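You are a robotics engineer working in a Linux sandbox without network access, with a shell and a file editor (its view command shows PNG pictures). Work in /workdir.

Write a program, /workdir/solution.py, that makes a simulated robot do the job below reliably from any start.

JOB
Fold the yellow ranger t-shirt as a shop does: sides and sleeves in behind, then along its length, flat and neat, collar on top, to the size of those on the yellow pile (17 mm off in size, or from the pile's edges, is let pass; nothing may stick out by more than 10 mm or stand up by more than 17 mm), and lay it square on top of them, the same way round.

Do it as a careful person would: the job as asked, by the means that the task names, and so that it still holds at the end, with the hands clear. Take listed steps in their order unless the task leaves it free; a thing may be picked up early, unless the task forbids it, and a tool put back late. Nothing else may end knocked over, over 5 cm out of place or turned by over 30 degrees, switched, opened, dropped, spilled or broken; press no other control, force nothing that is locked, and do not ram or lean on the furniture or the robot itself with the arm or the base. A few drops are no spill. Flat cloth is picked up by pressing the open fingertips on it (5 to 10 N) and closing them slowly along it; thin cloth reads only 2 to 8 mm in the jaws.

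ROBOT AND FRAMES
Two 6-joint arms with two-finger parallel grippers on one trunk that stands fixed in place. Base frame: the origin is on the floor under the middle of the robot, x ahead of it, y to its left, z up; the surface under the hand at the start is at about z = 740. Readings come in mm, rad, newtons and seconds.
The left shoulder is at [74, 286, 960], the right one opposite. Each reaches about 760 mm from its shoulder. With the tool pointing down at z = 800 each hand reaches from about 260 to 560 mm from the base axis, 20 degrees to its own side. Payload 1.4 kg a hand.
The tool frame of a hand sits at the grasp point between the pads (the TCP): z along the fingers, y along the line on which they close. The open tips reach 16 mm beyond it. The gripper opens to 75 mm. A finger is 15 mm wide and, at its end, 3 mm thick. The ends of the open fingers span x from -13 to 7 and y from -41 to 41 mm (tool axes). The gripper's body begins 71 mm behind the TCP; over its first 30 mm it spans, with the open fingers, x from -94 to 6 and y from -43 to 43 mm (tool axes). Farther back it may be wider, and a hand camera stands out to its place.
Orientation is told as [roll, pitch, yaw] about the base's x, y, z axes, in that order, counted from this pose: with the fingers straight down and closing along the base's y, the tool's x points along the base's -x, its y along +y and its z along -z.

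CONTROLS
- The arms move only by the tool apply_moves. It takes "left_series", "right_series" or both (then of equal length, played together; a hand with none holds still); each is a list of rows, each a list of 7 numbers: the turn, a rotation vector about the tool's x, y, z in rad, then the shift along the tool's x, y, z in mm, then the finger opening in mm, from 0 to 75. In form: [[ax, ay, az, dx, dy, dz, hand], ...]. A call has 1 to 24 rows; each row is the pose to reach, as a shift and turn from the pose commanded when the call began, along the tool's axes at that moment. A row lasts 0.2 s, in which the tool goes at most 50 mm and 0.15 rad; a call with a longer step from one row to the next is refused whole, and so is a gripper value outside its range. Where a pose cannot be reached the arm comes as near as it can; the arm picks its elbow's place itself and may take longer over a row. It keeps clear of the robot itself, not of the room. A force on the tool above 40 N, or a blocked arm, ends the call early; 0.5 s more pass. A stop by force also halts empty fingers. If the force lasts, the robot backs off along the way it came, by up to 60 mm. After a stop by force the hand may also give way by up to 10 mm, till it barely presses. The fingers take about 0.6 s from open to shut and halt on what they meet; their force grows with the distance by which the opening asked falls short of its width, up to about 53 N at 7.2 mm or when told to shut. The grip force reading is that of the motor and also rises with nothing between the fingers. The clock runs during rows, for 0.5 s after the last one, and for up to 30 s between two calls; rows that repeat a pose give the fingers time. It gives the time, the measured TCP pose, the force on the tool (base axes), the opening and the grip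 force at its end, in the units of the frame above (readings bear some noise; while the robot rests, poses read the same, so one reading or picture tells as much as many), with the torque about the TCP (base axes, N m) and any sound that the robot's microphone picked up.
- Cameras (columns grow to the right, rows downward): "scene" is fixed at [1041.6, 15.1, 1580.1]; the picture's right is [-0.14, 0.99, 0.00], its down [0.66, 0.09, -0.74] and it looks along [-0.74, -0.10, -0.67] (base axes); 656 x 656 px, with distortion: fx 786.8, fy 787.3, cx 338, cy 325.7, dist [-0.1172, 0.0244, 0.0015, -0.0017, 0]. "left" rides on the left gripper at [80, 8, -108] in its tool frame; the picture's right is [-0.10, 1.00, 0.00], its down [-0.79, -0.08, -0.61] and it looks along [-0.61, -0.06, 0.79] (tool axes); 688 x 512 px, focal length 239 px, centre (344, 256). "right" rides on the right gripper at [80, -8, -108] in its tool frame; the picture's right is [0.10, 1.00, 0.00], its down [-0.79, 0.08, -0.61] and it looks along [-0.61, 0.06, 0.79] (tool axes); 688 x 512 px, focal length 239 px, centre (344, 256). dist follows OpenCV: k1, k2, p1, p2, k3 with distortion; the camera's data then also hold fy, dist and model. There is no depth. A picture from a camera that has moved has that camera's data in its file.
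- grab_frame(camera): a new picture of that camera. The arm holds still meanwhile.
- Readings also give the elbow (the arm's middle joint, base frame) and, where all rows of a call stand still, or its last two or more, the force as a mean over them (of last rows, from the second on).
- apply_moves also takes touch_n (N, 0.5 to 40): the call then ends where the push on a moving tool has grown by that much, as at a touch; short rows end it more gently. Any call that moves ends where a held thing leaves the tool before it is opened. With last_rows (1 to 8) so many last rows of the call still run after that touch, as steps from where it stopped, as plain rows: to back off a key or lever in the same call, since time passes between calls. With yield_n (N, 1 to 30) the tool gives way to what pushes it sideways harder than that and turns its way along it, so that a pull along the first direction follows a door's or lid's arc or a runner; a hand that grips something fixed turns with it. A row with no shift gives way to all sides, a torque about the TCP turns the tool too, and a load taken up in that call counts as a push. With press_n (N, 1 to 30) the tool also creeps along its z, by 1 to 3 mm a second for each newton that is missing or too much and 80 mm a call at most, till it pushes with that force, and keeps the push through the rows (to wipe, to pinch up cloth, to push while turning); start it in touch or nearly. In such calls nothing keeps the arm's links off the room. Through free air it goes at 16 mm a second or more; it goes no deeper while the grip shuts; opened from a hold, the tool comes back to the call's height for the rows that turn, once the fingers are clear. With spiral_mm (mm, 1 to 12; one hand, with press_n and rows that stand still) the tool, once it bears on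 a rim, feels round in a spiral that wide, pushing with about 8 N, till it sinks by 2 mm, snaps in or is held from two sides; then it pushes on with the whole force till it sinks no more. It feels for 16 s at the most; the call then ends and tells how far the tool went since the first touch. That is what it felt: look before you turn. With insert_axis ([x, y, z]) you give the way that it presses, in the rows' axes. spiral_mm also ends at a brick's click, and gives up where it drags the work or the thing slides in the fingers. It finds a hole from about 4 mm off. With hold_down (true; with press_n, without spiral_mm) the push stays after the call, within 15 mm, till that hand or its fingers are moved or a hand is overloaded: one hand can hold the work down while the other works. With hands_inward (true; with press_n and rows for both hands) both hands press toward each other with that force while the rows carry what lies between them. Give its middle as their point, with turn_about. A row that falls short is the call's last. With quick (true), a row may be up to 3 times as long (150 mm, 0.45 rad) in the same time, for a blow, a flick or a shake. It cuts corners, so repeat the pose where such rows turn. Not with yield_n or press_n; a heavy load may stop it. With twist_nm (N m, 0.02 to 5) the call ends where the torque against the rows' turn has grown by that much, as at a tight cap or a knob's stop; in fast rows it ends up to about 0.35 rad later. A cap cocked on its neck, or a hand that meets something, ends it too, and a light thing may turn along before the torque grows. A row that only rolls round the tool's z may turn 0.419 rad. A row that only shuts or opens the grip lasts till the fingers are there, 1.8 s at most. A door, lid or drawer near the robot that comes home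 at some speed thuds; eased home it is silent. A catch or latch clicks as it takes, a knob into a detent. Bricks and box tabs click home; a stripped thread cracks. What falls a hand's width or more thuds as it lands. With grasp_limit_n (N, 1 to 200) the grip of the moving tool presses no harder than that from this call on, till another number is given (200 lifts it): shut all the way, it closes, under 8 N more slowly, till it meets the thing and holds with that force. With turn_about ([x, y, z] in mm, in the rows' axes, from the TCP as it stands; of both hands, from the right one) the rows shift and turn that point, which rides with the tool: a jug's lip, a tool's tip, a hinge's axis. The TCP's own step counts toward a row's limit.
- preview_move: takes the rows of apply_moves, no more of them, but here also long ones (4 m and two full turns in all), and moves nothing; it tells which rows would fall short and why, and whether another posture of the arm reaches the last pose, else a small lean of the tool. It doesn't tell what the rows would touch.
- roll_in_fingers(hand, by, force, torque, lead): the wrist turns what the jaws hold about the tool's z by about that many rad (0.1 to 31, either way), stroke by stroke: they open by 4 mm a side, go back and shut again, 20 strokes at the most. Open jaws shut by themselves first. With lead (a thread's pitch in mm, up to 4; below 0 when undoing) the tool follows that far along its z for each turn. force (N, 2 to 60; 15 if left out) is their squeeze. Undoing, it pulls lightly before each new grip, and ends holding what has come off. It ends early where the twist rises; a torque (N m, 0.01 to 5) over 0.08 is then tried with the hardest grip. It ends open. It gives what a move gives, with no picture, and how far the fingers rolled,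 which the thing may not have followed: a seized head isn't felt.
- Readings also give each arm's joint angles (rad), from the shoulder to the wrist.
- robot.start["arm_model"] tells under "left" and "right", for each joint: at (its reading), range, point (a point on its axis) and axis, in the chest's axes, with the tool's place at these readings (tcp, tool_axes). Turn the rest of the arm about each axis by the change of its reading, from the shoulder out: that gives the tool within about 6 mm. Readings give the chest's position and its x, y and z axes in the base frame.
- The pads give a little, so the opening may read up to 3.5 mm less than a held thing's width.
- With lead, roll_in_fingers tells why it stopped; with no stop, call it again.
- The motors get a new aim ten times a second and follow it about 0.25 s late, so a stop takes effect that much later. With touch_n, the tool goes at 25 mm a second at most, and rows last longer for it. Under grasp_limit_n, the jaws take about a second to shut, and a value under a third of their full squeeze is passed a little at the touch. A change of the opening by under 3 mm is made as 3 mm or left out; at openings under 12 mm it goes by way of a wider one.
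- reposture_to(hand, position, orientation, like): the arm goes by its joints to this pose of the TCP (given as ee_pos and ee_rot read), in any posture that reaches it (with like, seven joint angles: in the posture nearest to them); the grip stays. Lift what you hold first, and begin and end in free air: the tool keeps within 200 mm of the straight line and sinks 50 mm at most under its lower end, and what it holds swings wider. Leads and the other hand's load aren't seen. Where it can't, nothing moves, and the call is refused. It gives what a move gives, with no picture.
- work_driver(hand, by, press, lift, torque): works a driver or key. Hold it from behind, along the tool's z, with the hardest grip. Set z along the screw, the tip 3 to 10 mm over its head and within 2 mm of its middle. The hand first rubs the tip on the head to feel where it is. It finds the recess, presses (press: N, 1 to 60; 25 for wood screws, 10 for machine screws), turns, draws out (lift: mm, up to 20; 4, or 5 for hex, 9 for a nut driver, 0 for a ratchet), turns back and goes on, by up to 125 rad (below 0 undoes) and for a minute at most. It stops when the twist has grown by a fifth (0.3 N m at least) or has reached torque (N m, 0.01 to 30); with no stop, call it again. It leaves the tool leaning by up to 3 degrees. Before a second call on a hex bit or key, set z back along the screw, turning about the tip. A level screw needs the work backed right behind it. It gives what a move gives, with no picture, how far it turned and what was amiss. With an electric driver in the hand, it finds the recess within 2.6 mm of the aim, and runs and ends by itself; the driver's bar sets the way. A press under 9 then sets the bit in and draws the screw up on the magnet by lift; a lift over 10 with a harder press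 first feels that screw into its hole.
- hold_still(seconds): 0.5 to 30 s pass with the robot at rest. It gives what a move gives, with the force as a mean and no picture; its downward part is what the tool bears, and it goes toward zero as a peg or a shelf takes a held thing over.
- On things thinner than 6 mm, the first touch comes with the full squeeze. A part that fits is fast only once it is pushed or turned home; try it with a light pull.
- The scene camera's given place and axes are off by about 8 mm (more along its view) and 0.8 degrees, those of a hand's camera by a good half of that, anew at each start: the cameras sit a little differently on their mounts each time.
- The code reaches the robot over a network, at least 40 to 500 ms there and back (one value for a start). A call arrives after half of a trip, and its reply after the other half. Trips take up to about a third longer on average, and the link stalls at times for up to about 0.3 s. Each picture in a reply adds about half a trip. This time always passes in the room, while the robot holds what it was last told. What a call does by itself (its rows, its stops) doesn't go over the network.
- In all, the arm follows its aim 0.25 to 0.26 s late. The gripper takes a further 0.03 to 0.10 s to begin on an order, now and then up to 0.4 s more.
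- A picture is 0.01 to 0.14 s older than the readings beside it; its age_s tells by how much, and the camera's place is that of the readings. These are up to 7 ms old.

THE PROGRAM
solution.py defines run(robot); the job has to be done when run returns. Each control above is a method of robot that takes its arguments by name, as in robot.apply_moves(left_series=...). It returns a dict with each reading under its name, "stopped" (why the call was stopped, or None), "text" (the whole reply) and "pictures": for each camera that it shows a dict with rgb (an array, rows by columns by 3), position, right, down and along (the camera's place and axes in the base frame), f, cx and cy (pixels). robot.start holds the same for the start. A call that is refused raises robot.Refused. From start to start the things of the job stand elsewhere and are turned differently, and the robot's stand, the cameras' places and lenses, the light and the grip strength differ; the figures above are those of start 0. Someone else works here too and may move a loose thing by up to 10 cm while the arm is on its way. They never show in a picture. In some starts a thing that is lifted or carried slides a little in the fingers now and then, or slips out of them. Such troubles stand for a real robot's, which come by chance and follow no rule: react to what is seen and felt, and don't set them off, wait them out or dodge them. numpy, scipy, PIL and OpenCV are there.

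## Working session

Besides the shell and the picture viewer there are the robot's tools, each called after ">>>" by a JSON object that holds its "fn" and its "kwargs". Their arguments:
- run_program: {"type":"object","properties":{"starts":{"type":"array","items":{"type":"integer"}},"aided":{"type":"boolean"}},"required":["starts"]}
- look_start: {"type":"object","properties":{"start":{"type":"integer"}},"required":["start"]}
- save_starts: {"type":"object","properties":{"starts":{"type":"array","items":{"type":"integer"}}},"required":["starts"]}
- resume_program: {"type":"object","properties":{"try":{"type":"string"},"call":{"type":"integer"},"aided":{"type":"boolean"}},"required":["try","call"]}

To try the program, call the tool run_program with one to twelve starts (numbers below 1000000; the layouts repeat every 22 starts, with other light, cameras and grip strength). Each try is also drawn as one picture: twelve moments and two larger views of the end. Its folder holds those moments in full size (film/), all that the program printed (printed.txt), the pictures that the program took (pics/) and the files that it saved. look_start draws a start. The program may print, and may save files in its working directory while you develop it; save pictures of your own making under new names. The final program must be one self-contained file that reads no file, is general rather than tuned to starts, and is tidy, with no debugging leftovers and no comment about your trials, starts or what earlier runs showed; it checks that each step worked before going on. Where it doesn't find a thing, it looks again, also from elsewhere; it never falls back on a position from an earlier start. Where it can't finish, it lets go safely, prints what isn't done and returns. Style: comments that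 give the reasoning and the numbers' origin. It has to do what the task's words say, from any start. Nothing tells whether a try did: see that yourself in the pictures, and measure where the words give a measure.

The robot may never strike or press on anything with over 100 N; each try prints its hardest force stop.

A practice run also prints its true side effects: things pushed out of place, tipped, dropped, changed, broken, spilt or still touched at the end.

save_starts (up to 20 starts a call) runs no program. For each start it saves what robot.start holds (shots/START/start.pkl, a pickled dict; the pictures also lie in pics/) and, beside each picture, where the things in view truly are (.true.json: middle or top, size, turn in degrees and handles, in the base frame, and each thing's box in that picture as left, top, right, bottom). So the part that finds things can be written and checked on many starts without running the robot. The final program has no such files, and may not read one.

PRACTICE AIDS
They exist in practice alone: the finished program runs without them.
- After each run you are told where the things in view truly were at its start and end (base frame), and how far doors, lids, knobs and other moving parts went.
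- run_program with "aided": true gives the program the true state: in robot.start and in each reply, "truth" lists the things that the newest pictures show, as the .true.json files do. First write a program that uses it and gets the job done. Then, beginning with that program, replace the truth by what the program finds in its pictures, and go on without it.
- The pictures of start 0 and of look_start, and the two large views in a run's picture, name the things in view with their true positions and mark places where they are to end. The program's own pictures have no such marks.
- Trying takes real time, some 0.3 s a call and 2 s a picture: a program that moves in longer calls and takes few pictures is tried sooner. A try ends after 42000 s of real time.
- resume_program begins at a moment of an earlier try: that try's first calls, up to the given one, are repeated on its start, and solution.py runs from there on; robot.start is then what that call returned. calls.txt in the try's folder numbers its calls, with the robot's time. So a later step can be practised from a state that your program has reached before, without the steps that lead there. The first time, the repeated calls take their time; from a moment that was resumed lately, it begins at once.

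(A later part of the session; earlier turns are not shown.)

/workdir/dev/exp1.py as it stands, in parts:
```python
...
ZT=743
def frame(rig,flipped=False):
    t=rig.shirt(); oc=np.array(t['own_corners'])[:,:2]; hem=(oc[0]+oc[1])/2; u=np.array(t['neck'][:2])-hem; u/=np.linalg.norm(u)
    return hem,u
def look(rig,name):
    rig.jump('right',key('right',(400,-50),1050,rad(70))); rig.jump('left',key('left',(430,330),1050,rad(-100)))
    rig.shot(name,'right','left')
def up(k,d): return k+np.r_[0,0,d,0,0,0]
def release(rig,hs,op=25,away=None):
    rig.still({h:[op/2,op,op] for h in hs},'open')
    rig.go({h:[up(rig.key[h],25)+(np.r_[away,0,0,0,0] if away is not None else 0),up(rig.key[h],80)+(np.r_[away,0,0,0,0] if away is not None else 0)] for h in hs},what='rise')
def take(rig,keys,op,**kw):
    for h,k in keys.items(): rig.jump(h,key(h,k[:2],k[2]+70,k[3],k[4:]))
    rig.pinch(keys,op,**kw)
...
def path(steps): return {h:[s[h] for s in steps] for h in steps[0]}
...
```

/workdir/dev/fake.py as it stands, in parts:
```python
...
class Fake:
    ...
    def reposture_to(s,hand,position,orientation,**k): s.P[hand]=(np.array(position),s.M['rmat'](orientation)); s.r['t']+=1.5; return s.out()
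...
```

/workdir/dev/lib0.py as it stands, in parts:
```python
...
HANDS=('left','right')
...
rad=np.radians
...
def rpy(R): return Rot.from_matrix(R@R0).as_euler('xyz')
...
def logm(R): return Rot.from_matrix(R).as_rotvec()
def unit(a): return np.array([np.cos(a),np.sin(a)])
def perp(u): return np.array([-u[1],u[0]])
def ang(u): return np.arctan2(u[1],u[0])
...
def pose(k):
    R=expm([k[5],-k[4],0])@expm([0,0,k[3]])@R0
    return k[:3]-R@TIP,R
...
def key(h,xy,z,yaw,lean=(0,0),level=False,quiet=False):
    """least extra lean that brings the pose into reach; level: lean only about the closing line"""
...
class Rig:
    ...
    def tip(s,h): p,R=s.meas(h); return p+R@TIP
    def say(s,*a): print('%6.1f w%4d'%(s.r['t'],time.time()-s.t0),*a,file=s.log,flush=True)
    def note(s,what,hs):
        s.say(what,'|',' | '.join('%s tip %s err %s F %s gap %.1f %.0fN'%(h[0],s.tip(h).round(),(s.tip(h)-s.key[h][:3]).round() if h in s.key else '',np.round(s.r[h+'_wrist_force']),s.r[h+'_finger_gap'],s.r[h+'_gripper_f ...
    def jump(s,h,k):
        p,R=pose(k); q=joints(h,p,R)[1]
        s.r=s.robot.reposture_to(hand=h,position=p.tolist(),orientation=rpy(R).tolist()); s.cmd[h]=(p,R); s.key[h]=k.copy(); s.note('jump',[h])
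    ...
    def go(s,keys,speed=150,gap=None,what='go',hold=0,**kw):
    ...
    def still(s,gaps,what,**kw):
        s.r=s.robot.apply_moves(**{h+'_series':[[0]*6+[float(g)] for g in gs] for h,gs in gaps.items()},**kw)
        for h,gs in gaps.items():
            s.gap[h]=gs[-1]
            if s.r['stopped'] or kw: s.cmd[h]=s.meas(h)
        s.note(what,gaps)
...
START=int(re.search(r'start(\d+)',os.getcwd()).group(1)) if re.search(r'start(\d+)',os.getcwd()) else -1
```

>>> {"fn": "run_program", "kwargs": {"starts": [8,30,52,74,96,118,140,162,184,206,228], "aided": true}}

```text
start 8: the program crashed; ended at 3 s after 3 calls; force stops 0; side effects: none; picture: runs/007_start8/film.png
truly, at the start (base frame, mm): yellow ranger t-shirt middle [492.0, 52.0, 742.0], its own corners (two of the hem, then the upper outer ends) [[241.0, 187.0, 742.0], [284.0, -144.0, 742.0], [639.0, -184.0, 743.0], [573.0, 317.0, 743.0]], the middle of its top edge [693.0, 78.0, 742.0], 100% lying open; folded yellow t-shirt middle [352.0, -470.0, 792.0], turned -85.0 degrees; folded yellow t-shirt middle [364.0, -466.0, 771.0], turned -84.0 degrees; folded yellow t-shirt middle [358.0, -464.0, 750.0], turned -86.0 degrees
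truly, at the end (base frame, mm): yellow ranger t-shirt middle [492.0, 52.0, 742.0], its own corners (two of the hem, then the upper outer ends) [[241.0, 187.0, 742.0], [284.0, -144.0, 742.0], [639.0, -184.0, 743.0], [573.0, 317.0, 743.0]], the middle of its top edge [693.0, 78.0, 742.0], 100% lying open; folded yellow t-shirt middle [352.0, -470.0, 792.0], turned -85.0 degrees; folded yellow t-shirt middle [364.0, -466.0, 771.0], turned -84.0 degrees; folded yellow t-shirt middle [358.0, -464.0, 750.0], turned -86.0 degrees
Traceback (most recent call last):
  File "solution.py", line 160, in run
    take(rig,keys,op)
    ~~~~^^^^^^^^^^^^^
  File "solution.py", line 139, in take
    for h,k in keys.items(): rig.jump(h,key(h,k[:2],k[2]+70,k[3],k[4:]))
                             ~~~~~~~~^^^^^^^^^^^^^^^^^^^^^^^^^^^^^^^^^^^
  File "solution.py", line 56, in jump
    s.r=s.robot.reposture_to(hand=h,position=p.tolist(),orientation=rpy(R).tolist()); s.cmd[h]=(p,R); s.key[h]=k.copy(); s.note('jump',[h])
        ~~~~~~~~~~~~~~~~~~~~^^^^^^^^^^^^^^^^^^^^^^^^^^^^^^^^^^^^^^^^^^^^^^^^^^^^^^^^
Refused: it found no way there; nothing moved

start 30: the program crashed; ended at 3 s after 3 calls; force stops 0; side effects: none; picture: runs/007_start30/film.png
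truly, at the start (base frame, mm): yellow ranger t-shirt middle [492.0, 52.0, 742.0], its own corners (two of the hem, then the upper outer ends) [[241.0, 187.0, 742.0], [284.0, -144.0, 742.0], [639.0, -184.0, 743.0], [573.0, 317.0, 743.0]], the middle of its top edge [693.0, 78.0, 742.0], 100% lying open; folded yellow t-shirt middle [352.0, -470.0, 792.0], turned -85.0 degrees; folded yellow t-shirt middle [364.0, -466.0, 771.0], turned -84.0 degrees; folded yellow t-shirt middle [358.0, -464.0, 750.0], turned -86.0 degrees
truly, at the end (base frame, mm): yellow ranger t-shirt middle [492.0, 52.0, 742.0], its own corners (two of the hem, then the upper outer ends) [[241.0, 187.0, 742.0], [284.0, -144.0, 742.0], [639.0, -184.0, 743.0], [573.0, 317.0, 743.0]], the middle of its top edge [693.0, 78.0, 742.0], 100% lying open; folded yellow t-shirt middle [352.0, -470.0, 792.0], turned -85.0 degrees; folded yellow t-shirt middle [364.0, -466.0, 771.0], turned -84.0 degrees; folded yellow t-shirt middle [358.0, -464.0, 750.0], turned -86.0 degrees
Traceback (most recent call last):
  File "solution.py", line 160, in run
    take(rig,keys,op)
    ~~~~^^^^^^^^^^^^^
  File "solution.py", line 139, in take
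    for h,k in keys.items(): rig.jump(h,key(h,k[:2],k[2]+70,k[3],k[4:]))
                             ~~~~~~~~^^^^^^^^^^^^^^^^^^^^^^^^^^^^^^^^^^^
  File "solution.py", line 56, in jump
    s.r=s.robot.reposture_to(hand=h,position=p.tolist(),orientation=rpy(R).tolist()); s.cmd[h]=(p,R); s.key[h]=k.copy(); s.note('jump',[h])
        ~~~~~~~~~~~~~~~~~~~~^^^^^^^^^^^^^^^^^^^^^^^^^^^^^^^^^^^^^^^^^^^^^^^^^^^^^^^^
Refused: it found no way there; nothing moved

start 52: the program crashed; ended at 3 s after 3 calls; force stops 0; side effects: none; picture: runs/007_start52/film.png
truly, at the start (base frame, mm): yellow ranger t-shirt middle [492.0, 52.0, 742.0], its own corners (two of the hem, then the upper outer ends) [[241.0, 187.0, 742.0], [284.0, -144.0, 742.0], [639.0, -184.0, 743.0], [573.0, 317.0, 743.0]], the middle of its top edge [693.0, 78.0, 742.0], 100% lying open; folded yellow t-shirt middle [352.0, -470.0, 792.0], turned -85.0 degrees; folded yellow t-shirt middle [364.0, -466.0, 771.0], turned -84.0 degrees; folded yellow t-shirt middle [358.0, -464.0, 750.0], turned -86.0 degrees
truly, at the end (base frame, mm): yellow ranger t-shirt middle [492.0, 52.0, 742.0], its own corners (two of the hem, then the upper outer ends) [[241.0, 187.0, 742.0], [284.0, -144.0, 742.0], [639.0, -184.0, 743.0], [573.0, 317.0, 743.0]], the middle of its top edge [693.0, 78.0, 742.0], 100% lying open; folded yellow t-shirt middle [352.0, -470.0, 792.0], turned -85.0 degrees; folded yellow t-shirt middle [364.0, -466.0, 771.0], turned -84.0 degrees; folded yellow t-shirt middle [358.0, -464.0, 750.0], turned -86.0 degrees
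Traceback (most recent call last):
  File "solution.py", line 160, in run
    take(rig,keys,op)
    ~~~~^^^^^^^^^^^^^
  File "solution.py", line 139, in take
    for h,k in keys.items(): rig.jump(h,key(h,k[:2],k[2]+70,k[3],k[4:]))
                             ~~~~~~~~^^^^^^^^^^^^^^^^^^^^^^^^^^^^^^^^^^^
  File "solution.py", line 56, in jump
    s.r=s.robot.reposture_to(hand=h,position=p.tolist(),orientation=rpy(R).tolist()); s.cmd[h]=(p,R); s.key[h]=k.copy(); s.note('jump',[h])
        ~~~~~~~~~~~~~~~~~~~~^^^^^^^^^^^^^^^^^^^^^^^^^^^^^^^^^^^^^^^^^^^^^^^^^^^^^^^^
Refused: it found no way there; nothing moved

start 74: the program crashed; ended at 3 s after 3 calls; force stops 0; side effects: none; picture: runs/007_start74/film.png
truly, at the start (base frame, mm): yellow ranger t-shirt middle [492.0, 52.0, 742.0], its own corners (two of the hem, then the upper outer ends) [[241.0, 187.0, 742.0], [284.0, -144.0, 742.0], [639.0, -184.0, 743.0], [573.0, 317.0, 743.0]], the middle of its top edge [693.0, 78.0, 742.0], 100% lying open; folded yellow t-shirt middle [352.0, -470.0, 792.0], turned -85.0 degrees; folded yellow t-shirt middle [364.0, -466.0, 771.0], turned -84.0 degrees; folded yellow t-shirt middle [358.0, -464.0, 750.0], turned -86.0 degrees
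truly, at the end (base frame, mm): yellow ranger t-shirt middle [492.0, 52.0, 742.0], its own corners (two of the hem, then the upper outer ends) [[241.0, 187.0, 742.0], [284.0, -144.0, 742.0], [639.0, -184.0, 743.0], [573.0, 317.0, 743.0]], the middle of its top edge [693.0, 78.0, 742.0], 100% lying open; folded yellow t-shirt middle [352.0, -470.0, 792.0], turned -85.0 degrees; folded yellow t-shirt middle [364.0, -466.0, 771.0], turned -84.0 degrees; folded yellow t-shirt middle [358.0, -464.0, 750.0], turned -86.0 degrees
Traceback (most recent call last):
  File "solution.py", line 160, in run
    take(rig,keys,op)
    ~~~~^^^^^^^^^^^^^
  File "solution.py", line 139, in take
    for h,k in keys.items(): rig.jump(h,key(h,k[:2],k[2]+70,k[3],k[4:]))
                             ~~~~~~~~^^^^^^^^^^^^^^^^^^^^^^^^^^^^^^^^^^^
  File "solution.py", line 56, in jump
    s.r=s.robot.reposture_to(hand=h,position=p.tolist(),orientation=rpy(R).tolist()); s.cmd[h]=(p,R); s.key[h]=k.copy(); s.note('jump',[h])
        ~~~~~~~~~~~~~~~~~~~~^^^^^^^^^^^^^^^^^^^^^^^^^^^^^^^^^^^^^^^^^^^^^^^^^^^^^^^^
Refused: it found no way there; nothing moved

start 96: the program crashed; ended at 3 s after 3 calls; force stops 0; side effects: none; picture: runs/007_start96/film.png
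truly, at the start (base frame, mm): yellow ranger t-shirt middle [492.0, 52.0, 742.0], its own corners (two of the hem, then the upper outer ends) [[241.0, 187.0, 742.0], [284.0, -144.0, 742.0], [639.0, -184.0, 743.0], [573.0, 317.0, 743.0]], the middle of its top edge [693.0, 78.0, 742.0], 100% lying open; folded yellow t-shirt middle [352.0, -470.0, 792.0], turned -85.0 degrees
truly, at the end (base frame, mm): yellow ranger t-shirt middle [492.0, 52.0, 742.0], its own corners (two of the hem, then the upper outer ends) [[241.0, 187.0, 742.0], [284.0, -144.0, 742.0], [639.0, -184.0, 743.0], [573.0, 317.0, 743.0]], the middle of its top edge [693.0, 78.0, 742.0], 100% lying open; folded yellow t-shirt middle [352.0, -470.0, 792.0], turned -85.0 degrees
Traceback (most recent call last):
  File "solution.py", line 160, in run
    take(rig,keys,op)
    ~~~~^^^^^^^^^^^^^
  File "solution.py", line 139, in take
    for h,k in keys.items(): rig.jump(h,key(h,k[:2],k[2]+70,k[3],k[4:]))
                             ~~~~~~~~^^^^^^^^^^^^^^^^^^^^^^^^^^^^^^^^^^^
  File "solution.py", line 56, in jump
    s.r=s.robot.reposture_to(hand=h,position=p.tolist(),orientation=rpy(R).tolist()); s.cmd[h]=(p,R); s.key[h]=k.copy(); s.note('jump',[h])
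        ~~~~~~~~~~~~~~~~~~~~^^^^^^^^^^^^^^^^^^^^^^^^^^^^^^^^^^^^^^^^^^^^^^^^^^^^^^^^
Refused: it found no way there; nothing moved

start 118: the program crashed; ended at 3 s after 3 calls; force stops 0; side effects: none; picture: runs/007_start118/film.png
truly, at the start (base frame, mm): yellow ranger t-shirt middle [492.0, 52.0, 742.0], its own corners (two of the hem, then the upper outer ends) [[241.0, 187.0, 742.0], [284.0, -144.0, 742.0], [639.0, -184.0, 743.0], [573.0, 317.0, 743.0]], the middle of its top edge [693.0, 78.0, 742.0], 100% lying open
truly, at the end (base frame, mm): yellow ranger t-shirt middle [492.0, 52.0, 742.0], its own corners (two of the hem, then the upper outer ends) [[241.0, 187.0, 742.0], [284.0, -144.0, 742.0], [639.0, -184.0, 743.0], [573.0, 317.0, 743.0]], the middle of its top edge [693.0, 78.0, 742.0], 100% lying open
Traceback (most recent call last):
  File "solution.py", line 160, in run
    take(rig,keys,op)
    ~~~~^^^^^^^^^^^^^
  File "solution.py", line 139, in take
    for h,k in keys.items(): rig.jump(h,key(h,k[:2],k[2]+70,k[3],k[4:]))
                             ~~~~~~~~^^^^^^^^^^^^^^^^^^^^^^^^^^^^^^^^^^^
  File "solution.py", line 56, in jump
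    s.r=s.robot.reposture_to(hand=h,position=p.tolist(),orientation=rpy(R).tolist()); s.cmd[h]=(p,R); s.key[h]=k.copy(); s.note('jump',[h])
        ~~~~~~~~~~~~~~~~~~~~^^^^^^^^^^^^^^^^^^^^^^^^^^^^^^^^^^^^^^^^^^^^^^^^^^^^^^^^
Refused: it found no way there; nothing moved

start 140: the program crashed; ended at 3 s after 3 calls; force stops 0; side effects: none; picture: runs/007_start140/film.png
truly, at the start (base frame, mm): yellow ranger t-shirt middle [492.0, 52.0, 742.0], its own corners (two of the hem, then the upper outer ends) [[241.0, 187.0, 742.0], [284.0, -144.0, 742.0], [639.0, -184.0, 743.0], [573.0, 317.0, 743.0]], the middle of its top edge [693.0, 78.0, 742.0], 100% lying open
truly, at the end (base frame, mm): yellow ranger t-shirt middle [492.0, 52.0, 742.0], its own corners (two of the hem, then the upper outer ends) [[241.0, 187.0, 742.0], [284.0, -144.0, 742.0], [639.0, -184.0, 743.0], [573.0, 317.0, 743.0]], the middle of its top edge [693.0, 78.0, 742.0], 100% lying open
Traceback (most recent call last):
  File "solution.py", line 160, in run
    take(rig,keys,op)
    ~~~~^^^^^^^^^^^^^
  File "solution.py", line 139, in take
    for h,k in keys.items(): rig.jump(h,key(h,k[:2],k[2]+70,k[3],k[4:]))
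                             ~~~~~~~~^^^^^^^^^^^^^^^^^^^^^^^^^^^^^^^^^^^
  File "solution.py", line 56, in jump
    s.r=s.robot.reposture_to(hand=h,position=p.tolist(),orientation=rpy(R).tolist()); s.cmd[h]=(p,R); s.key[h]=k.copy(); s.note('jump',[h])
        ~~~~~~~~~~~~~~~~~~~~^^^^^^^^^^^^^^^^^^^^^^^^^^^^^^^^^^^^^^^^^^^^^^^^^^^^^^^^
Refused: it found no way there; nothing moved

start 162: the program crashed; ended at 3 s after 3 calls; force stops 0; side effects: none; picture: runs/007_start162/film.png
truly, at the start (base frame, mm): yellow ranger t-shirt middle [492.0, 52.0, 742.0], its own corners (two of the hem, then the upper outer ends) [[241.0, 187.0, 742.0], [284.0, -144.0, 742.0], [639.0, -184.0, 743.0], [573.0, 317.0, 743.0]], the middle of its top edge [693.0, 78.0, 742.0], 100% lying open
truly, at the end (base frame, mm): yellow ranger t-shirt middle [492.0, 52.0, 742.0], its own corners (two of the hem, then the upper outer ends) [[241.0, 187.0, 742.0], [284.0, -144.0, 742.0], [639.0, -184.0, 743.0], [573.0, 317.0, 743.0]], the middle of its top edge [693.0, 78.0, 742.0], 100% lying open
Traceback (most recent call last):
  File "solution.py", line 160, in run
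    take(rig,keys,op)
    ~~~~^^^^^^^^^^^^^
  File "solution.py", line 139, in take
    for h,k in keys.items(): rig.jump(h,key(h,k[:2],k[2]+70,k[3],k[4:]))
                             ~~~~~~~~^^^^^^^^^^^^^^^^^^^^^^^^^^^^^^^^^^^
  File "solution.py", line 56, in jump
    s.r=s.robot.reposture_to(hand=h,position=p.tolist(),orientation=rpy(R).tolist()); s.cmd[h]=(p,R); s.key[h]=k.copy(); s.note('jump',[h])
        ~~~~~~~~~~~~~~~~~~~~^^^^^^^^^^^^^^^^^^^^^^^^^^^^^^^^^^^^^^^^^^^^^^^^^^^^^^^^
Refused: it found no way there; nothing moved

start 184: the program crashed; ended at 3 s after 3 calls; force stops 0; side effects: none; picture: runs/007_start184/film.png
truly, at the start (base frame, mm): yellow ranger t-shirt middle [492.0, 52.0, 742.0], its own corners (two of the hem, then the upper outer ends) [[241.0, 187.0, 742.0], [284.0, -144.0, 742.0], [639.0, -184.0, 743.0], [573.0, 317.0, 743.0]], the middle of its top edge [693.0, 78.0, 742.0], 100% lying open; folded yellow t-shirt middle [352.0, -470.0, 792.0], turned -85.0 degrees; folded yellow t-shirt middle [364.0, -466.0, 771.0], turned -84.0 degrees; folded yellow t-shirt middle [358.0, -464.0, 750.0], turned -86.0 degrees
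truly, at the end (base frame, mm): yellow ranger t-shirt middle [492.0, 52.0, 742.0], its own corners (two of the hem, then the upper outer ends) [[241.0, 187.0, 742.0], [284.0, -144.0, 742.0], [639.0, -184.0, 743.0], [573.0, 317.0, 743.0]], the middle of its top edge [693.0, 78.0, 742.0], 100% lying open; folded yellow t-shirt middle [352.0, -470.0, 792.0], turned -85.0 degrees; folded yellow t-shirt middle [364.0, -466.0, 771.0], turned -84.0 degrees; folded yellow t-shirt middle [358.0, -464.0, 750.0], turned -86.0 degrees
Traceback (most recent call last):
  File "solution.py", line 154, in run
    for h,k in keys.items(): rig.jump(h,up(k,70))
                             ~~~~~~~~^^^^^^^^^^^^
  File "solution.py", line 56, in jump
    s.r=s.robot.reposture_to(hand=h,position=p.tolist(),orientation=rpy(R).tolist()); s.cmd[h]=(p,R); s.key[h]=k.copy(); s.note('jump',[h])
        ~~~~~~~~~~~~~~~~~~~~^^^^^^^^^^^^^^^^^^^^^^^^^^^^^^^^^^^^^^^^^^^^^^^^^^^^^^^^
Refused: it found no way there; nothing moved

start 206: the program crashed; ended at 2 s after 3 calls; force stops 0; side effects: none; picture: runs/007_start206/film.png
truly, at the start (base frame, mm): yellow ranger t-shirt middle [492.0, 52.0, 742.0], its own corners (two of the hem, then the upper outer ends) [[241.0, 187.0, 742.0], [284.0, -144.0, 742.0], [639.0, -184.0, 743.0], [573.0, 317.0, 743.0]], the middle of its top edge [693.0, 78.0, 742.0], 100% lying open; folded yellow t-shirt middle [352.0, -470.0, 792.0], turned -85.0 degrees
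truly, at the end (base frame, mm): yellow ranger t-shirt middle [492.0, 52.0, 742.0], its own corners (two of the hem, then the upper outer ends) [[241.0, 187.0, 742.0], [284.0, -144.0, 742.0], [639.0, -184.0, 743.0], [573.0, 317.0, 743.0]], the middle of its top edge [693.0, 78.0, 742.0], 100% lying open; folded yellow t-shirt middle [352.0, -470.0, 792.0], turned -85.0 degrees
Traceback (most recent call last):
  File "solution.py", line 160, in run
    take(rig,keys,op)
    ~~~~^^^^^^^^^^^^^
  File "solution.py", line 139, in take
    for h,k in keys.items(): rig.jump(h,key(h,k[:2],k[2]+70,k[3],k[4:]))
                             ~~~~~~~~^^^^^^^^^^^^^^^^^^^^^^^^^^^^^^^^^^^
  File "solution.py", line 56, in jump
    s.r=s.robot.reposture_to(hand=h,position=p.tolist(),orientation=rpy(R).tolist()); s.cmd[h]=(p,R); s.key[h]=k.copy(); s.note('jump',[h])
        ~~~~~~~~~~~~~~~~~~~~^^^^^^^^^^^^^^^^^^^^^^^^^^^^^^^^^^^^^^^^^^^^^^^^^^^^^^^^
Refused: it found no way there; nothing moved

start 228: the program crashed; ended at 2 s after 3 calls; force stops 0; side effects: none; picture: runs/007_start228/film.png
truly, at the start (base frame, mm): yellow ranger t-shirt middle [492.0, 52.0, 742.0], its own corners (two of the hem, then the upper outer ends) [[241.0, 187.0, 742.0], [284.0, -143.0, 742.0], [639.0, -183.0, 743.0], [573.0, 317.0, 743.0]], the middle of its top edge [693.0, 78.0, 742.0], 100% lying open; folded yellow t-shirt middle [352.0, -470.0, 792.0], turned -85.0 degrees
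truly, at the end (base frame, mm): yellow ranger t-shirt middle [492.0, 52.0, 742.0], its own corners (two of the hem, then the upper outer ends) [[241.0, 187.0, 742.0], [284.0, -143.0, 742.0], [639.0, -183.0, 743.0], [573.0, 317.0, 743.0]], the middle of its top edge [693.0, 78.0, 742.0], 100% lying open; folded yellow t-shirt middle [352.0, -470.0, 792.0], turned -85.0 degrees
Traceback (most recent call last):
  File "solution.py", line 160, in run
    take(rig,keys,op)
    ~~~~^^^^^^^^^^^^^
  File "solution.py", line 139, in take
    for h,k in keys.items(): rig.jump(h,key(h,k[:2],k[2]+70,k[3],k[4:]))
                             ~~~~~~~~^^^^^^^^^^^^^^^^^^^^^^^^^^^^^^^^^^^
  File "solution.py", line 56, in jump
    s.r=s.robot.reposture_to(hand=h,position=p.tolist(),orientation=rpy(R).tolist()); s.cmd[h]=(p,R); s.key[h]=k.copy(); s.note('jump',[h])
        ~~~~~~~~~~~~~~~~~~~~^^^^^^^^^^^^^^^^^^^^^^^^^^^^^^^^^^^^^^^^^^^^^^^^^^^^^^^^
Refused: it found no way there; nothing moved
```

```bash
cd /workdir; cat >> dev/lib0.py <<'E'
def run(robot):
    import traceback
    rig=Rig(robot)
    try: main(rig,robot)
    except Exception as e: rig.say(traceback.format_exc()); print('EXC',str(e)[:80])
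def preview(rig,h,k):
    p0,Ra=rig.cmd[h]; p,R=pose(k)
    r=rig.robot.preview_move(**{h+'_series':[[*logm(Ra.T@R).tolist(),*(Ra.T@(p-p0)).tolist(),rig.gap[h]]]})
    return r
E
cat > dev/exp2.py <<'E'
def main(rig,robot):
    rig.jump('left',key('left',(632,162),813,rad(7),level=True))
    rig.jump('right',key('right',(285,-100),813,rad(7)))
    for y in (0,40,80,120):
        r=preview(rig,'right',key('right',(285,y),813,rad(7))); rig.say(y,r['text'][:400],list(r))
    rig.jump('left',key('left',(400,450),900,0))
    for x in (220,200,180,160,140):
        for yaw in (0,90):
            r=preview(rig,'right',key('right',(x,-60),770,rad(yaw))); rig.say(x,yaw,r['text'][:200])
    r=preview(rig,'right',key('right',(285,120),813,rad(7))); rig.say(r['text'][:400])
E
cat dev/lib0.py dev/exp2.py > solution.py
```

```text
(no output)
```

>>> {"fn": "run_program", "kwargs": {"starts": [8], "aided": true}}

```text
start 8: the program ran to its end; ended at 8 s after 18 calls; force stops 0; side effects: none; picture: runs/008_start8/film.png
truly, at the start (base frame, mm): yellow ranger t-shirt middle [492.0, 52.0, 742.0], its own corners (two of the hem, then the upper outer ends) [[241.0, 187.0, 742.0], [284.0, -144.0, 742.0], [639.0, -184.0, 743.0], [573.0, 317.0, 743.0]], the middle of its top edge [693.0, 78.0, 742.0], 100% lying open; folded yellow t-shirt middle [352.0, -470.0, 792.0], turned -85.0 degrees; folded yellow t-shirt middle [364.0, -466.0, 771.0], turned -84.0 degrees; folded yellow t-shirt middle [358.0, -464.0, 750.0], turned -86.0 degrees
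truly, at the end (base frame, mm): yellow ranger t-shirt middle [492.0, 52.0, 742.0], its own corners (two of the hem, then the upper outer ends) [[241.0, 187.0, 742.0], [284.0, -144.0, 742.0], [639.0, -184.0, 743.0], [573.0, 317.0, 743.0]], the middle of its top edge [693.0, 78.0, 742.0], 100% lying open; folded yellow t-shirt middle [352.0, -470.0, 792.0], turned -85.0 degrees; folded yellow t-shirt middle [358.0, -464.0, 750.0], turned -86.0 degrees; folded yellow t-shirt middle [364.0, -466.0, 771.0], turned -84.0 degrees
```

```bash
cd /workdir; cat runs/008*/log.txt
```

```text
   1.5 w   0 jump | l tip [631. 160. 818.] err [-1. -2.  5.] F [-16.   4.  -0.] gap 75.0 0N 
   2.7 w   1 jump | r tip [287. -98. 817.] err [2. 2. 4.] F [1. 0. 2.] gap 75.0 0N 
   2.7 w   1 0 every row is in reach ['stopped', 'text', 'every row is in reach', 'truth', 'pictures']
   2.7 w   2 40 every row is in reach ['stopped', 'text', 'every row is in reach', 'truth', 'pictures']
   2.7 w   2 80 every row is in reach ['stopped', 'text', 'every row is in reach', 'truth', 'pictures']
   2.7 w   2 120 right hand would fall short: row 1 (row 1: the arm would meet the other arm; short by 28.0 mm and 0.0 rad; no clear posture reaches the last pose from here; it does with the tool turned by [0.157, 0.209, 0.0] rad about the base axes) ['stopped', 'text', 'right hand would fall short', 'truth', 'pictures']
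   5.1 w   3 jump | l tip [401. 453. 897.] err [ 1.  3. -3.] F [7. 2. 0.] gap 75.0 0N 
   5.1 w   4 220 0 every row is in reach
   5.1 w   4 220 90 right hand would fall short: row 1 (row 1: the arm would meet the robot's body; short by 10.0 mm and 0.175 rad; no clear posture reaches the last pose from here; it does with the tool turned by [-0.19
   5.1 w   4 200 0 every row is in reach
   5.1 w   4 200 90 right hand would fall short: row 1 (row 1: the arm would meet the robot's body; short by 30.0 mm and 0.419 rad; no clear posture reaches the last pose from here)
   5.1 w   4 180 0 every row is in reach
   5.1 w   5 180 90 right hand would fall short: row 1 (row 1: the arm would meet the robot's body; short by 45.0 mm and 0.559 rad; no clear posture reaches the last pose from here)
   5.1 w   5 160 0 right hand would fall short: row 1 (row 1: the arm would meet the robot's body; short by 16.0 mm and 0.017 rad; no clear posture reaches the last pose from here)
   5.1 w   5 160 90 right hand would fall short: row 1 (row 1: the arm would meet the robot's body; short by 62.0 mm and 0.646 rad; no clear posture reaches the last pose from here)
   5.1 w   5 140 0 right hand would fall short: row 1 (row 1: the arm would meet the robot's body; short by 38.0 mm and 0.035 rad; no clear posture reaches the last pose from here)
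   5.1 w   6 140 90 right hand would fall short: row 1 (row 1: the arm would meet the robot's body; short by 78.0 mm and 0.716 rad; no clear posture reaches the last pose from here)
   5.1 w   6 every row is in reach
```

```bash
cd /workdir; python3 - <<'E'
s=open('dev/lib0.py').read()
s=s.replace("""        s.r=s.robot.reposture_to(hand=h,position=p.tolist(),orientation=rpy(R).tolist()); s.cmd[h]=(p,R); s.key[h]=k.copy(); s.note('jump',[h])
""","""        try: s.r=s.robot.reposture_to(hand=h,position=p.tolist(),orientation=rpy(R).tolist())
        except s.robot.Refused as e:
            s.say('REFUSED jump',h,k.round(2),preview(s,h,k)['text'][:200]); return s.go({h:k})
        s.cmd[h]=(p,R); s.key[h]=k.copy(); s.note('jump',[h])
""")
s=s.replace("""s.r['stopped'] or '')
""","""(s.r['stopped'] or '')[:90],[l[:150] for l in s.r['text'].split('\\n') if 'short' in l or 'sound' in l] or '')
""")
open('dev/lib0.py','w').write(s)
s=open('dev/exp1.py').read()
s=s.replace("""def run(robot):
    rig=Rig(robot); hem""","""def premove(rig):
    hem,u=frame(rig); v=perp(u); th=ang(u); P=lambda a,b:hem+a*u+b*v
    pts={0:{'left':(240,120),'right':(70,-90)},1:{'left':(245,150),'right':(25,-145)},2:{'left':(260,95),'right':(35,0)}}[V]
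    rig.jump('left',key('left',(350,330),950,0))
    keys={h:key(h,P(*p),ZT,th,level=True) for h,p in pts.items()}
    if V==0:
        for h,k in keys.items(): rig.jump(h,up(k,70))
        rig.go({h:up(k,8) for h,k in keys.items()}); rig.still({h:[75]*4 for h in keys},'press',press_n=5)
        for h in keys: rig.key[h][:3]=rig.tip(h)
    else: take(rig,keys,30)
    steps=[]
    for s in np.linspace(.1,1,10):
        t=th+(rad(50)-th)*s; o=hem+([360,-40]-hem)*s
        steps.append({h:key(h,o+unit(t)*a+perp(unit(t))*b,rig.key[h][2] if V==0 else ZT+10,t,level=True) for h,(a,b) in pts.items()})
    rig.go(path(steps),speed=100,**({'press_n':5} if V==0 else {}))
    if V: release(rig,HANDS)
    else: rig.go({h:up(rig.key[h],80) for h in keys})
    look(rig,'turned')
def main(rig,robot):
    if START%22==10: return premove(rig)
    hem""")
open('dev/exp1.py','w').write(s)
E
cat dev/lib0.py dev/exp1.py > solution.py; python3 dev/fake.py 18 62 150 10 32 54
```

```text
-- 18
t 93 ['TH slack left -0.06']
-- 62
t 92 ['TH slack left -0.06']
-- 150
t 54 []
-- 10
t 16 ['TH slack right -0.06']
-- 32
t 20 []
-- 54
t 20 []
```

>>> {"fn": "run_program", "kwargs": {"starts": [18,40,62,84,106,150,172,10,32,54], "aided": true}}

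```text
start 18: the program ran to its end; ended at 54 s after 27 calls; force stops 0; side effects: none; picture: runs/009_start18/film.png
truly, at the start (base frame, mm): yellow ranger t-shirt middle [442.0, 7.0, 742.0], its own corners (two of the hem, then the upper outer ends) [[173.0, 102.0, 742.0], [266.0, -218.0, 742.0], [622.0, -204.0, 743.0], [482.0, 281.0, 743.0]], the middle of its top edge [637.0, 63.0, 742.0], 100% lying open; folded yellow t-shirt middle [343.0, -402.0, 792.0], turned -79.0 degrees; folded yellow t-shirt middle [354.0, -396.0, 771.0], turned -78.0 degrees; folded yellow t-shirt middle [348.0, -392.0, 750.0], turned -80.0 degrees
truly, at the end (base frame, mm): yellow ranger t-shirt middle [451.0, 299.0, 757.0], its own corners (two of the hem, then the upper outer ends) [[271.0, 334.0, 751.0], [516.0, 248.0, 741.0], [348.0, 395.0, 742.0], [485.0, 340.0, 762.0]], the middle of its top edge [571.0, 355.0, 742.0], 33% lying open
UNREACHABLE right [2.9348e+02 3.3783e+02 7.4300e+02 4.4000e-01 0.0000e+00 0.0000e+00] -0.27
EXC row 1 steps farther than a row can; nothing moved

start 40: the program ran to its end; ended at 42 s after 27 calls; force stops 0; side effects: none; picture: runs/009_start40/film.png
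truly, at the start (base frame, mm): yellow ranger t-shirt middle [442.0, 7.0, 742.0], its own corners (two of the hem, then the upper outer ends) [[173.0, 102.0, 742.0], [266.0, -218.0, 742.0], [622.0, -204.0, 743.0], [482.0, 281.0, 743.0]], the middle of its top edge [637.0, 63.0, 742.0], 100% lying open; folded yellow t-shirt middle [343.0, -402.0, 792.0], turned -79.0 degrees; folded yellow t-shirt middle [354.0, -396.0, 771.0], turned -78.0 degrees; folded yellow t-shirt middle [348.0, -392.0, 750.0], turned -80.0 degrees
truly, at the end (base frame, mm): yellow ranger t-shirt middle [447.0, 300.0, 754.0], its own corners (two of the hem, then the upper outer ends) [[279.0, 346.0, 742.0], [482.0, 261.0, 741.0], [330.0, 385.0, 741.0], [470.0, 304.0, 763.0]], the middle of its top edge [566.0, 356.0, 742.0], 32% lying open
UNREACHABLE right [3.0160e+02 3.4904e+02 7.4300e+02 4.0000e-01 0.0000e+00 0.0000e+00] -0.35
EXC row 1 steps farther than a row can; nothing moved

start 62: the program ran to its end; ended at 116 s after 73 calls; force stops 0; side effects: none; picture: runs/009_start62/film.png
truly, at the start (base frame, mm): yellow ranger t-shirt middle [442.0, 7.0, 742.0], its own corners (two of the hem, then the upper outer ends) [[173.0, 102.0, 742.0], [266.0, -218.0, 742.0], [622.0, -204.0, 743.0], [482.0, 281.0, 743.0]], the middle of its top edge [637.0, 63.0, 742.0], 100% lying open; folded yellow t-shirt middle [343.0, -402.0, 792.0], turned -79.0 degrees; folded yellow t-shirt middle [354.0, -396.0, 771.0], turned -78.0 degrees; folded yellow t-shirt middle [348.0, -392.0, 750.0], turned -80.0 degrees
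truly, at the end (base frame, mm): yellow ranger t-shirt middle [616.0, 375.0, 759.0], its own corners (two of the hem, then the upper outer ends) [[702.0, 370.0, 768.0], [580.0, 292.0, 742.0], [464.0, 313.0, 741.0], [562.0, 404.0, 746.0]], the middle of its top edge [610.0, 429.0, 742.0], 25% lying open; folded yellow t-shirt middle [343.0, -402.0, 792.0], turned -79.0 degrees; folded yellow t-shirt middle [354.0, -396.0, 771.0], turned -78.0 degrees; folded yellow t-shirt middle [348.0, -392.0, 750.0], turned -80.0 degrees
UNREACHABLE right [5.8305e+02 2.8624e+02 8.1926e+02 2.4100e+00 5.3000e-01 5.8000e-01] -0.1
UNREACHABLE right [5.8305e+02 2.8624e+02 7.6726e+02 2.4100e+00 5.3000e-01 5.8000e-01] -0.16
UNREACHABLE right [5.8305e+02 2.8624e+02 7.5126e+02 2.4100e+00 5.3000e-01 5.8000e-01] -0.18
UNREACHABLE right [6.1324e+02 3.1961e+02 8.0044e+02 2.4100e+00 5.3000e-01 5.8000e-01] -0.34
UNREACHABLE right [6.1134e+02 3.1751e+02 7.9761e+02 2.4100e+00 5.3000e-01 5.8000e-01] -0.33
UNREACHABLE right [6.0945e+02 3.1541e+02 7.9479e+02 2.4100e+00 5.3000e-01 5.8000e-01] -0.32
UNREACHABLE right [6.0755e+02 3.1331e+02 7.9196e+02 2.4100e+00 5.3000e-01 5.8000e-01] -0.31
UNREACHABLE right [6.0565e+02 3.1122e+02 7.8913e+02 2.4100e+00 5.3000e-01 5.8000e-01] -0.3
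UNREACHABLE right [6.0375e+02 3.0912e+02 7.8630e+02 2.4100e+00 5.3000e-01 5.8000e-01] -0.29
UNREACHABLE right [6.0233e+02 3.0755e+02 7.8418e+02 2.4100e+00 5.3000e-01 5.8000e-01] -0.28
UNREACHABLE right [6.0233e+02 3.0755e+02 7.8418e+02 2.4100e+00 5.3000e-01 5.8000e-01] -0.28
UNREACHABLE right [6.0233e+02 3.0755e+02 8.0300e+02 2.4100e+00 3.5000e-01 3.9000e-01] -0.26
UNREACHABLE right [588.91 292.72 943.     2.41   0.     0.  ] -0.15

start 84: the program ran to its end; ended at 45 s after 27 calls; force stops 0; side effects: none; picture: runs/009_start84/film.png
truly, at the start (base frame, mm): yellow ranger t-shirt middle [442.0, 7.0, 742.0], its own corners (two of the hem, then the upper outer ends) [[173.0, 102.0, 742.0], [266.0, -218.0, 742.0], [622.0, -204.0, 743.0], [482.0, 281.0, 743.0]], the middle of its top edge [637.0, 63.0, 742.0], 100% lying open; folded yellow t-shirt middle [343.0, -402.0, 792.0], turned -79.0 degrees; folded yellow t-shirt middle [354.0, -396.0, 771.0], turned -78.0 degrees; folded yellow t-shirt middle [348.0, -392.0, 750.0], turned -80.0 degrees
truly, at the end (base frame, mm): yellow ranger t-shirt middle [445.0, 302.0, 756.0], its own corners (two of the hem, then the upper outer ends) [[251.0, 327.0, 749.0], [512.0, 260.0, 741.0], [328.0, 379.0, 741.0], [487.0, 320.0, 771.0]], the middle of its top edge [553.0, 345.0, 742.0], 31% lying open
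UNREACHABLE right [2.7846e+02 3.1967e+02 7.4300e+02 4.2000e-01 0.0000e+00 0.0000e+00] -0.17
EXC row 1 steps farther than a row can; nothing moved

start 106: the program ran to its end; ended at 39 s after 27 calls; force stops 0; side effects: none; picture: runs/009_start106/film.png
truly, at the start (base frame, mm): yellow ranger t-shirt middle [442.0, 7.0, 742.0], its own corners (two of the hem, then the upper outer ends) [[173.0, 102.0, 742.0], [266.0, -218.0, 742.0], [622.0, -204.0, 743.0], [482.0, 281.0, 743.0]], the middle of its top edge [637.0, 63.0, 742.0], 100% lying open; folded yellow t-shirt middle [343.0, -402.0, 792.0], turned -79.0 degrees; folded yellow t-shirt middle [354.0, -396.0, 771.0], turned -78.0 degrees; folded yellow t-shirt middle [348.0, -392.0, 750.0], turned -80.0 degrees
truly, at the end (base frame, mm): yellow ranger t-shirt middle [447.0, 297.0, 757.0], its own corners (two of the hem, then the upper outer ends) [[267.0, 325.0, 749.0], [498.0, 257.0, 741.0], [355.0, 372.0, 741.0], [493.0, 350.0, 757.0]], the middle of its top edge [564.0, 348.0, 742.0], 33% lying open
UNREACHABLE right [2.8945e+02 3.2900e+02 7.4300e+02 4.4000e-01 0.0000e+00 0.0000e+00] -0.22
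EXC row 1 steps farther than a row can; nothing moved

start 150: the program ran to its end; ended at 62 s after 41 calls; force stops 0; side effects: ranger tee is still touched; picture: runs/009_start150/film.png
truly, at the start (base frame, mm): yellow ranger t-shirt middle [442.0, 7.0, 742.0], its own corners (two of the hem, then the upper outer ends) [[173.0, 102.0, 742.0], [266.0, -218.0, 742.0], [622.0, -204.0, 743.0], [482.0, 281.0, 743.0]], the middle of its top edge [637.0, 63.0, 742.0], 100% lying open; folded yellow t-shirt middle [343.0, -402.0, 792.0], turned -79.0 degrees; folded yellow t-shirt middle [354.0, -396.0, 771.0], turned -78.0 degrees; folded yellow t-shirt middle [348.0, -392.0, 750.0], turned -80.0 degrees
truly, at the end (base frame, mm): yellow ranger t-shirt middle [254.0, 17.0, 848.0], its own corners (two of the hem, then the upper outer ends) [[171.0, 8.0, 906.0], [232.0, 0.0, 784.0], [416.0, 83.0, 742.0], [188.0, -7.0, 755.0]], the middle of its top edge [213.0, 86.0, 749.0], 22% lying open

start 172: the program ran to its end; ended at 65 s after 41 calls; force stops 1, the hardest at 40 N; side effects: ranger tee is still touched; picture: runs/009_start172/film.png
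truly, at the start (base frame, mm): yellow ranger t-shirt middle [442.0, 7.0, 742.0], its own corners (two of the hem, then the upper outer ends) [[173.0, 102.0, 742.0], [266.0, -218.0, 742.0], [622.0, -204.0, 743.0], [482.0, 281.0, 743.0]], the middle of its top edge [637.0, 63.0, 742.0], 100% lying open; folded yellow t-shirt middle [343.0, -402.0, 792.0], turned -79.0 degrees; folded yellow t-shirt middle [354.0, -396.0, 771.0], turned -78.0 degrees; folded yellow t-shirt middle [348.0, -392.0, 750.0], turned -80.0 degrees
truly, at the end (base frame, mm): yellow ranger t-shirt middle [276.0, 23.0, 836.0], its own corners (two of the hem, then the upper outer ends) [[177.0, 0.0, 939.0], [217.0, -14.0, 755.0], [441.0, 99.0, 743.0], [231.0, 9.0, 749.0]], the middle of its top edge [251.0, 122.0, 746.0], 27% lying open

start 10: the program ran to its end; ended at 16 s after 11 calls; force stops 0; side effects: none; picture: runs/009_start10/film.png
truly, at the start (base frame, mm): yellow ranger t-shirt middle [539.0, -111.0, 742.0], its own corners (two of the hem, then the upper outer ends) [[341.0, 94.0, 742.0], [282.0, -234.0, 742.0], [607.0, -380.0, 743.0], [697.0, 117.0, 743.0]], the middle of its top edge [739.0, -147.0, 742.0], 100% lying open; folded yellow t-shirt middle [392.0, -473.0, 792.0], turned -105.0 degrees; folded yellow t-shirt middle [400.0, -482.0, 771.0], turned -104.0 degrees; folded yellow t-shirt middle [395.0, -473.0, 750.0], turned -107.0 degrees
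truly, at the end (base frame, mm): yellow ranger t-shirt middle [555.0, -4.0, 744.0], its own corners (two of the hem, then the upper outer ends) [[300.0, 108.0, 742.0], [466.0, -170.0, 742.0], [669.0, -249.0, 742.0], [631.0, 251.0, 741.0]], the middle of its top edge [741.0, 8.0, 742.0], 90% lying open

start 32: the program ran to its end; ended at 26 s after 14 calls; force stops 0; side effects: none; picture: runs/009_start32/film.png
truly, at the start (base frame, mm): yellow ranger t-shirt middle [539.0, -111.0, 742.0], its own corners (two of the hem, then the upper outer ends) [[341.0, 94.0, 742.0], [282.0, -234.0, 742.0], [607.0, -380.0, 743.0], [697.0, 117.0, 743.0]], the middle of its top edge [739.0, -147.0, 742.0], 100% lying open; folded yellow t-shirt middle [392.0, -473.0, 792.0], turned -105.0 degrees; folded yellow t-shirt middle [400.0, -482.0, 771.0], turned -104.0 degrees; folded yellow t-shirt middle [395.0, -473.0, 750.0], turned -107.0 degrees
truly, at the end (base frame, mm): yellow ranger t-shirt middle [544.0, -109.0, 742.0], its own corners (two of the hem, then the upper outer ends) [[370.0, 82.0, 742.0], [287.0, -225.0, 744.0], [606.0, -373.0, 742.0], [689.0, 123.0, 742.0]], the middle of its top edge [737.0, -140.0, 742.0], 99% lying open

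start 54: the program ran to its end; ended at 3 s after 4 calls; force stops 0; side effects: none; picture: runs/009_start54/film.png
truly, at the start (base frame, mm): yellow ranger t-shirt middle [539.0, -111.0, 742.0], its own corners (two of the hem, then the upper outer ends) [[341.0, 94.0, 742.0], [282.0, -234.0, 742.0], [607.0, -380.0, 743.0], [697.0, 117.0, 743.0]], the middle of its top edge [739.0, -147.0, 742.0], 100% lying open; folded yellow t-shirt middle [392.0, -473.0, 792.0], turned -105.0 degrees; folded yellow t-shirt middle [400.0, -482.0, 771.0], turned -104.0 degrees; folded yellow t-shirt middle [395.0, -473.0, 750.0], turned -107.0 degrees
truly, at the end (base frame, mm): yellow ranger t-shirt middle [539.0, -111.0, 742.0], its own corners (two of the hem, then the upper outer ends) [[341.0, 94.0, 742.0], [282.0, -234.0, 742.0], [607.0, -380.0, 743.0], [697.0, 117.0, 743.0]], the middle of its top edge [739.0, -147.0, 742.0], 100% lying open; folded yellow t-shirt middle [392.0, -473.0, 792.0], turned -105.0 degrees; folded yellow t-shirt middle [400.0, -482.0, 771.0], turned -104.0 degrees; folded yellow t-shirt middle [395.0, -473.0, 750.0], turned -107.0 degrees
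EXC 'right'
```

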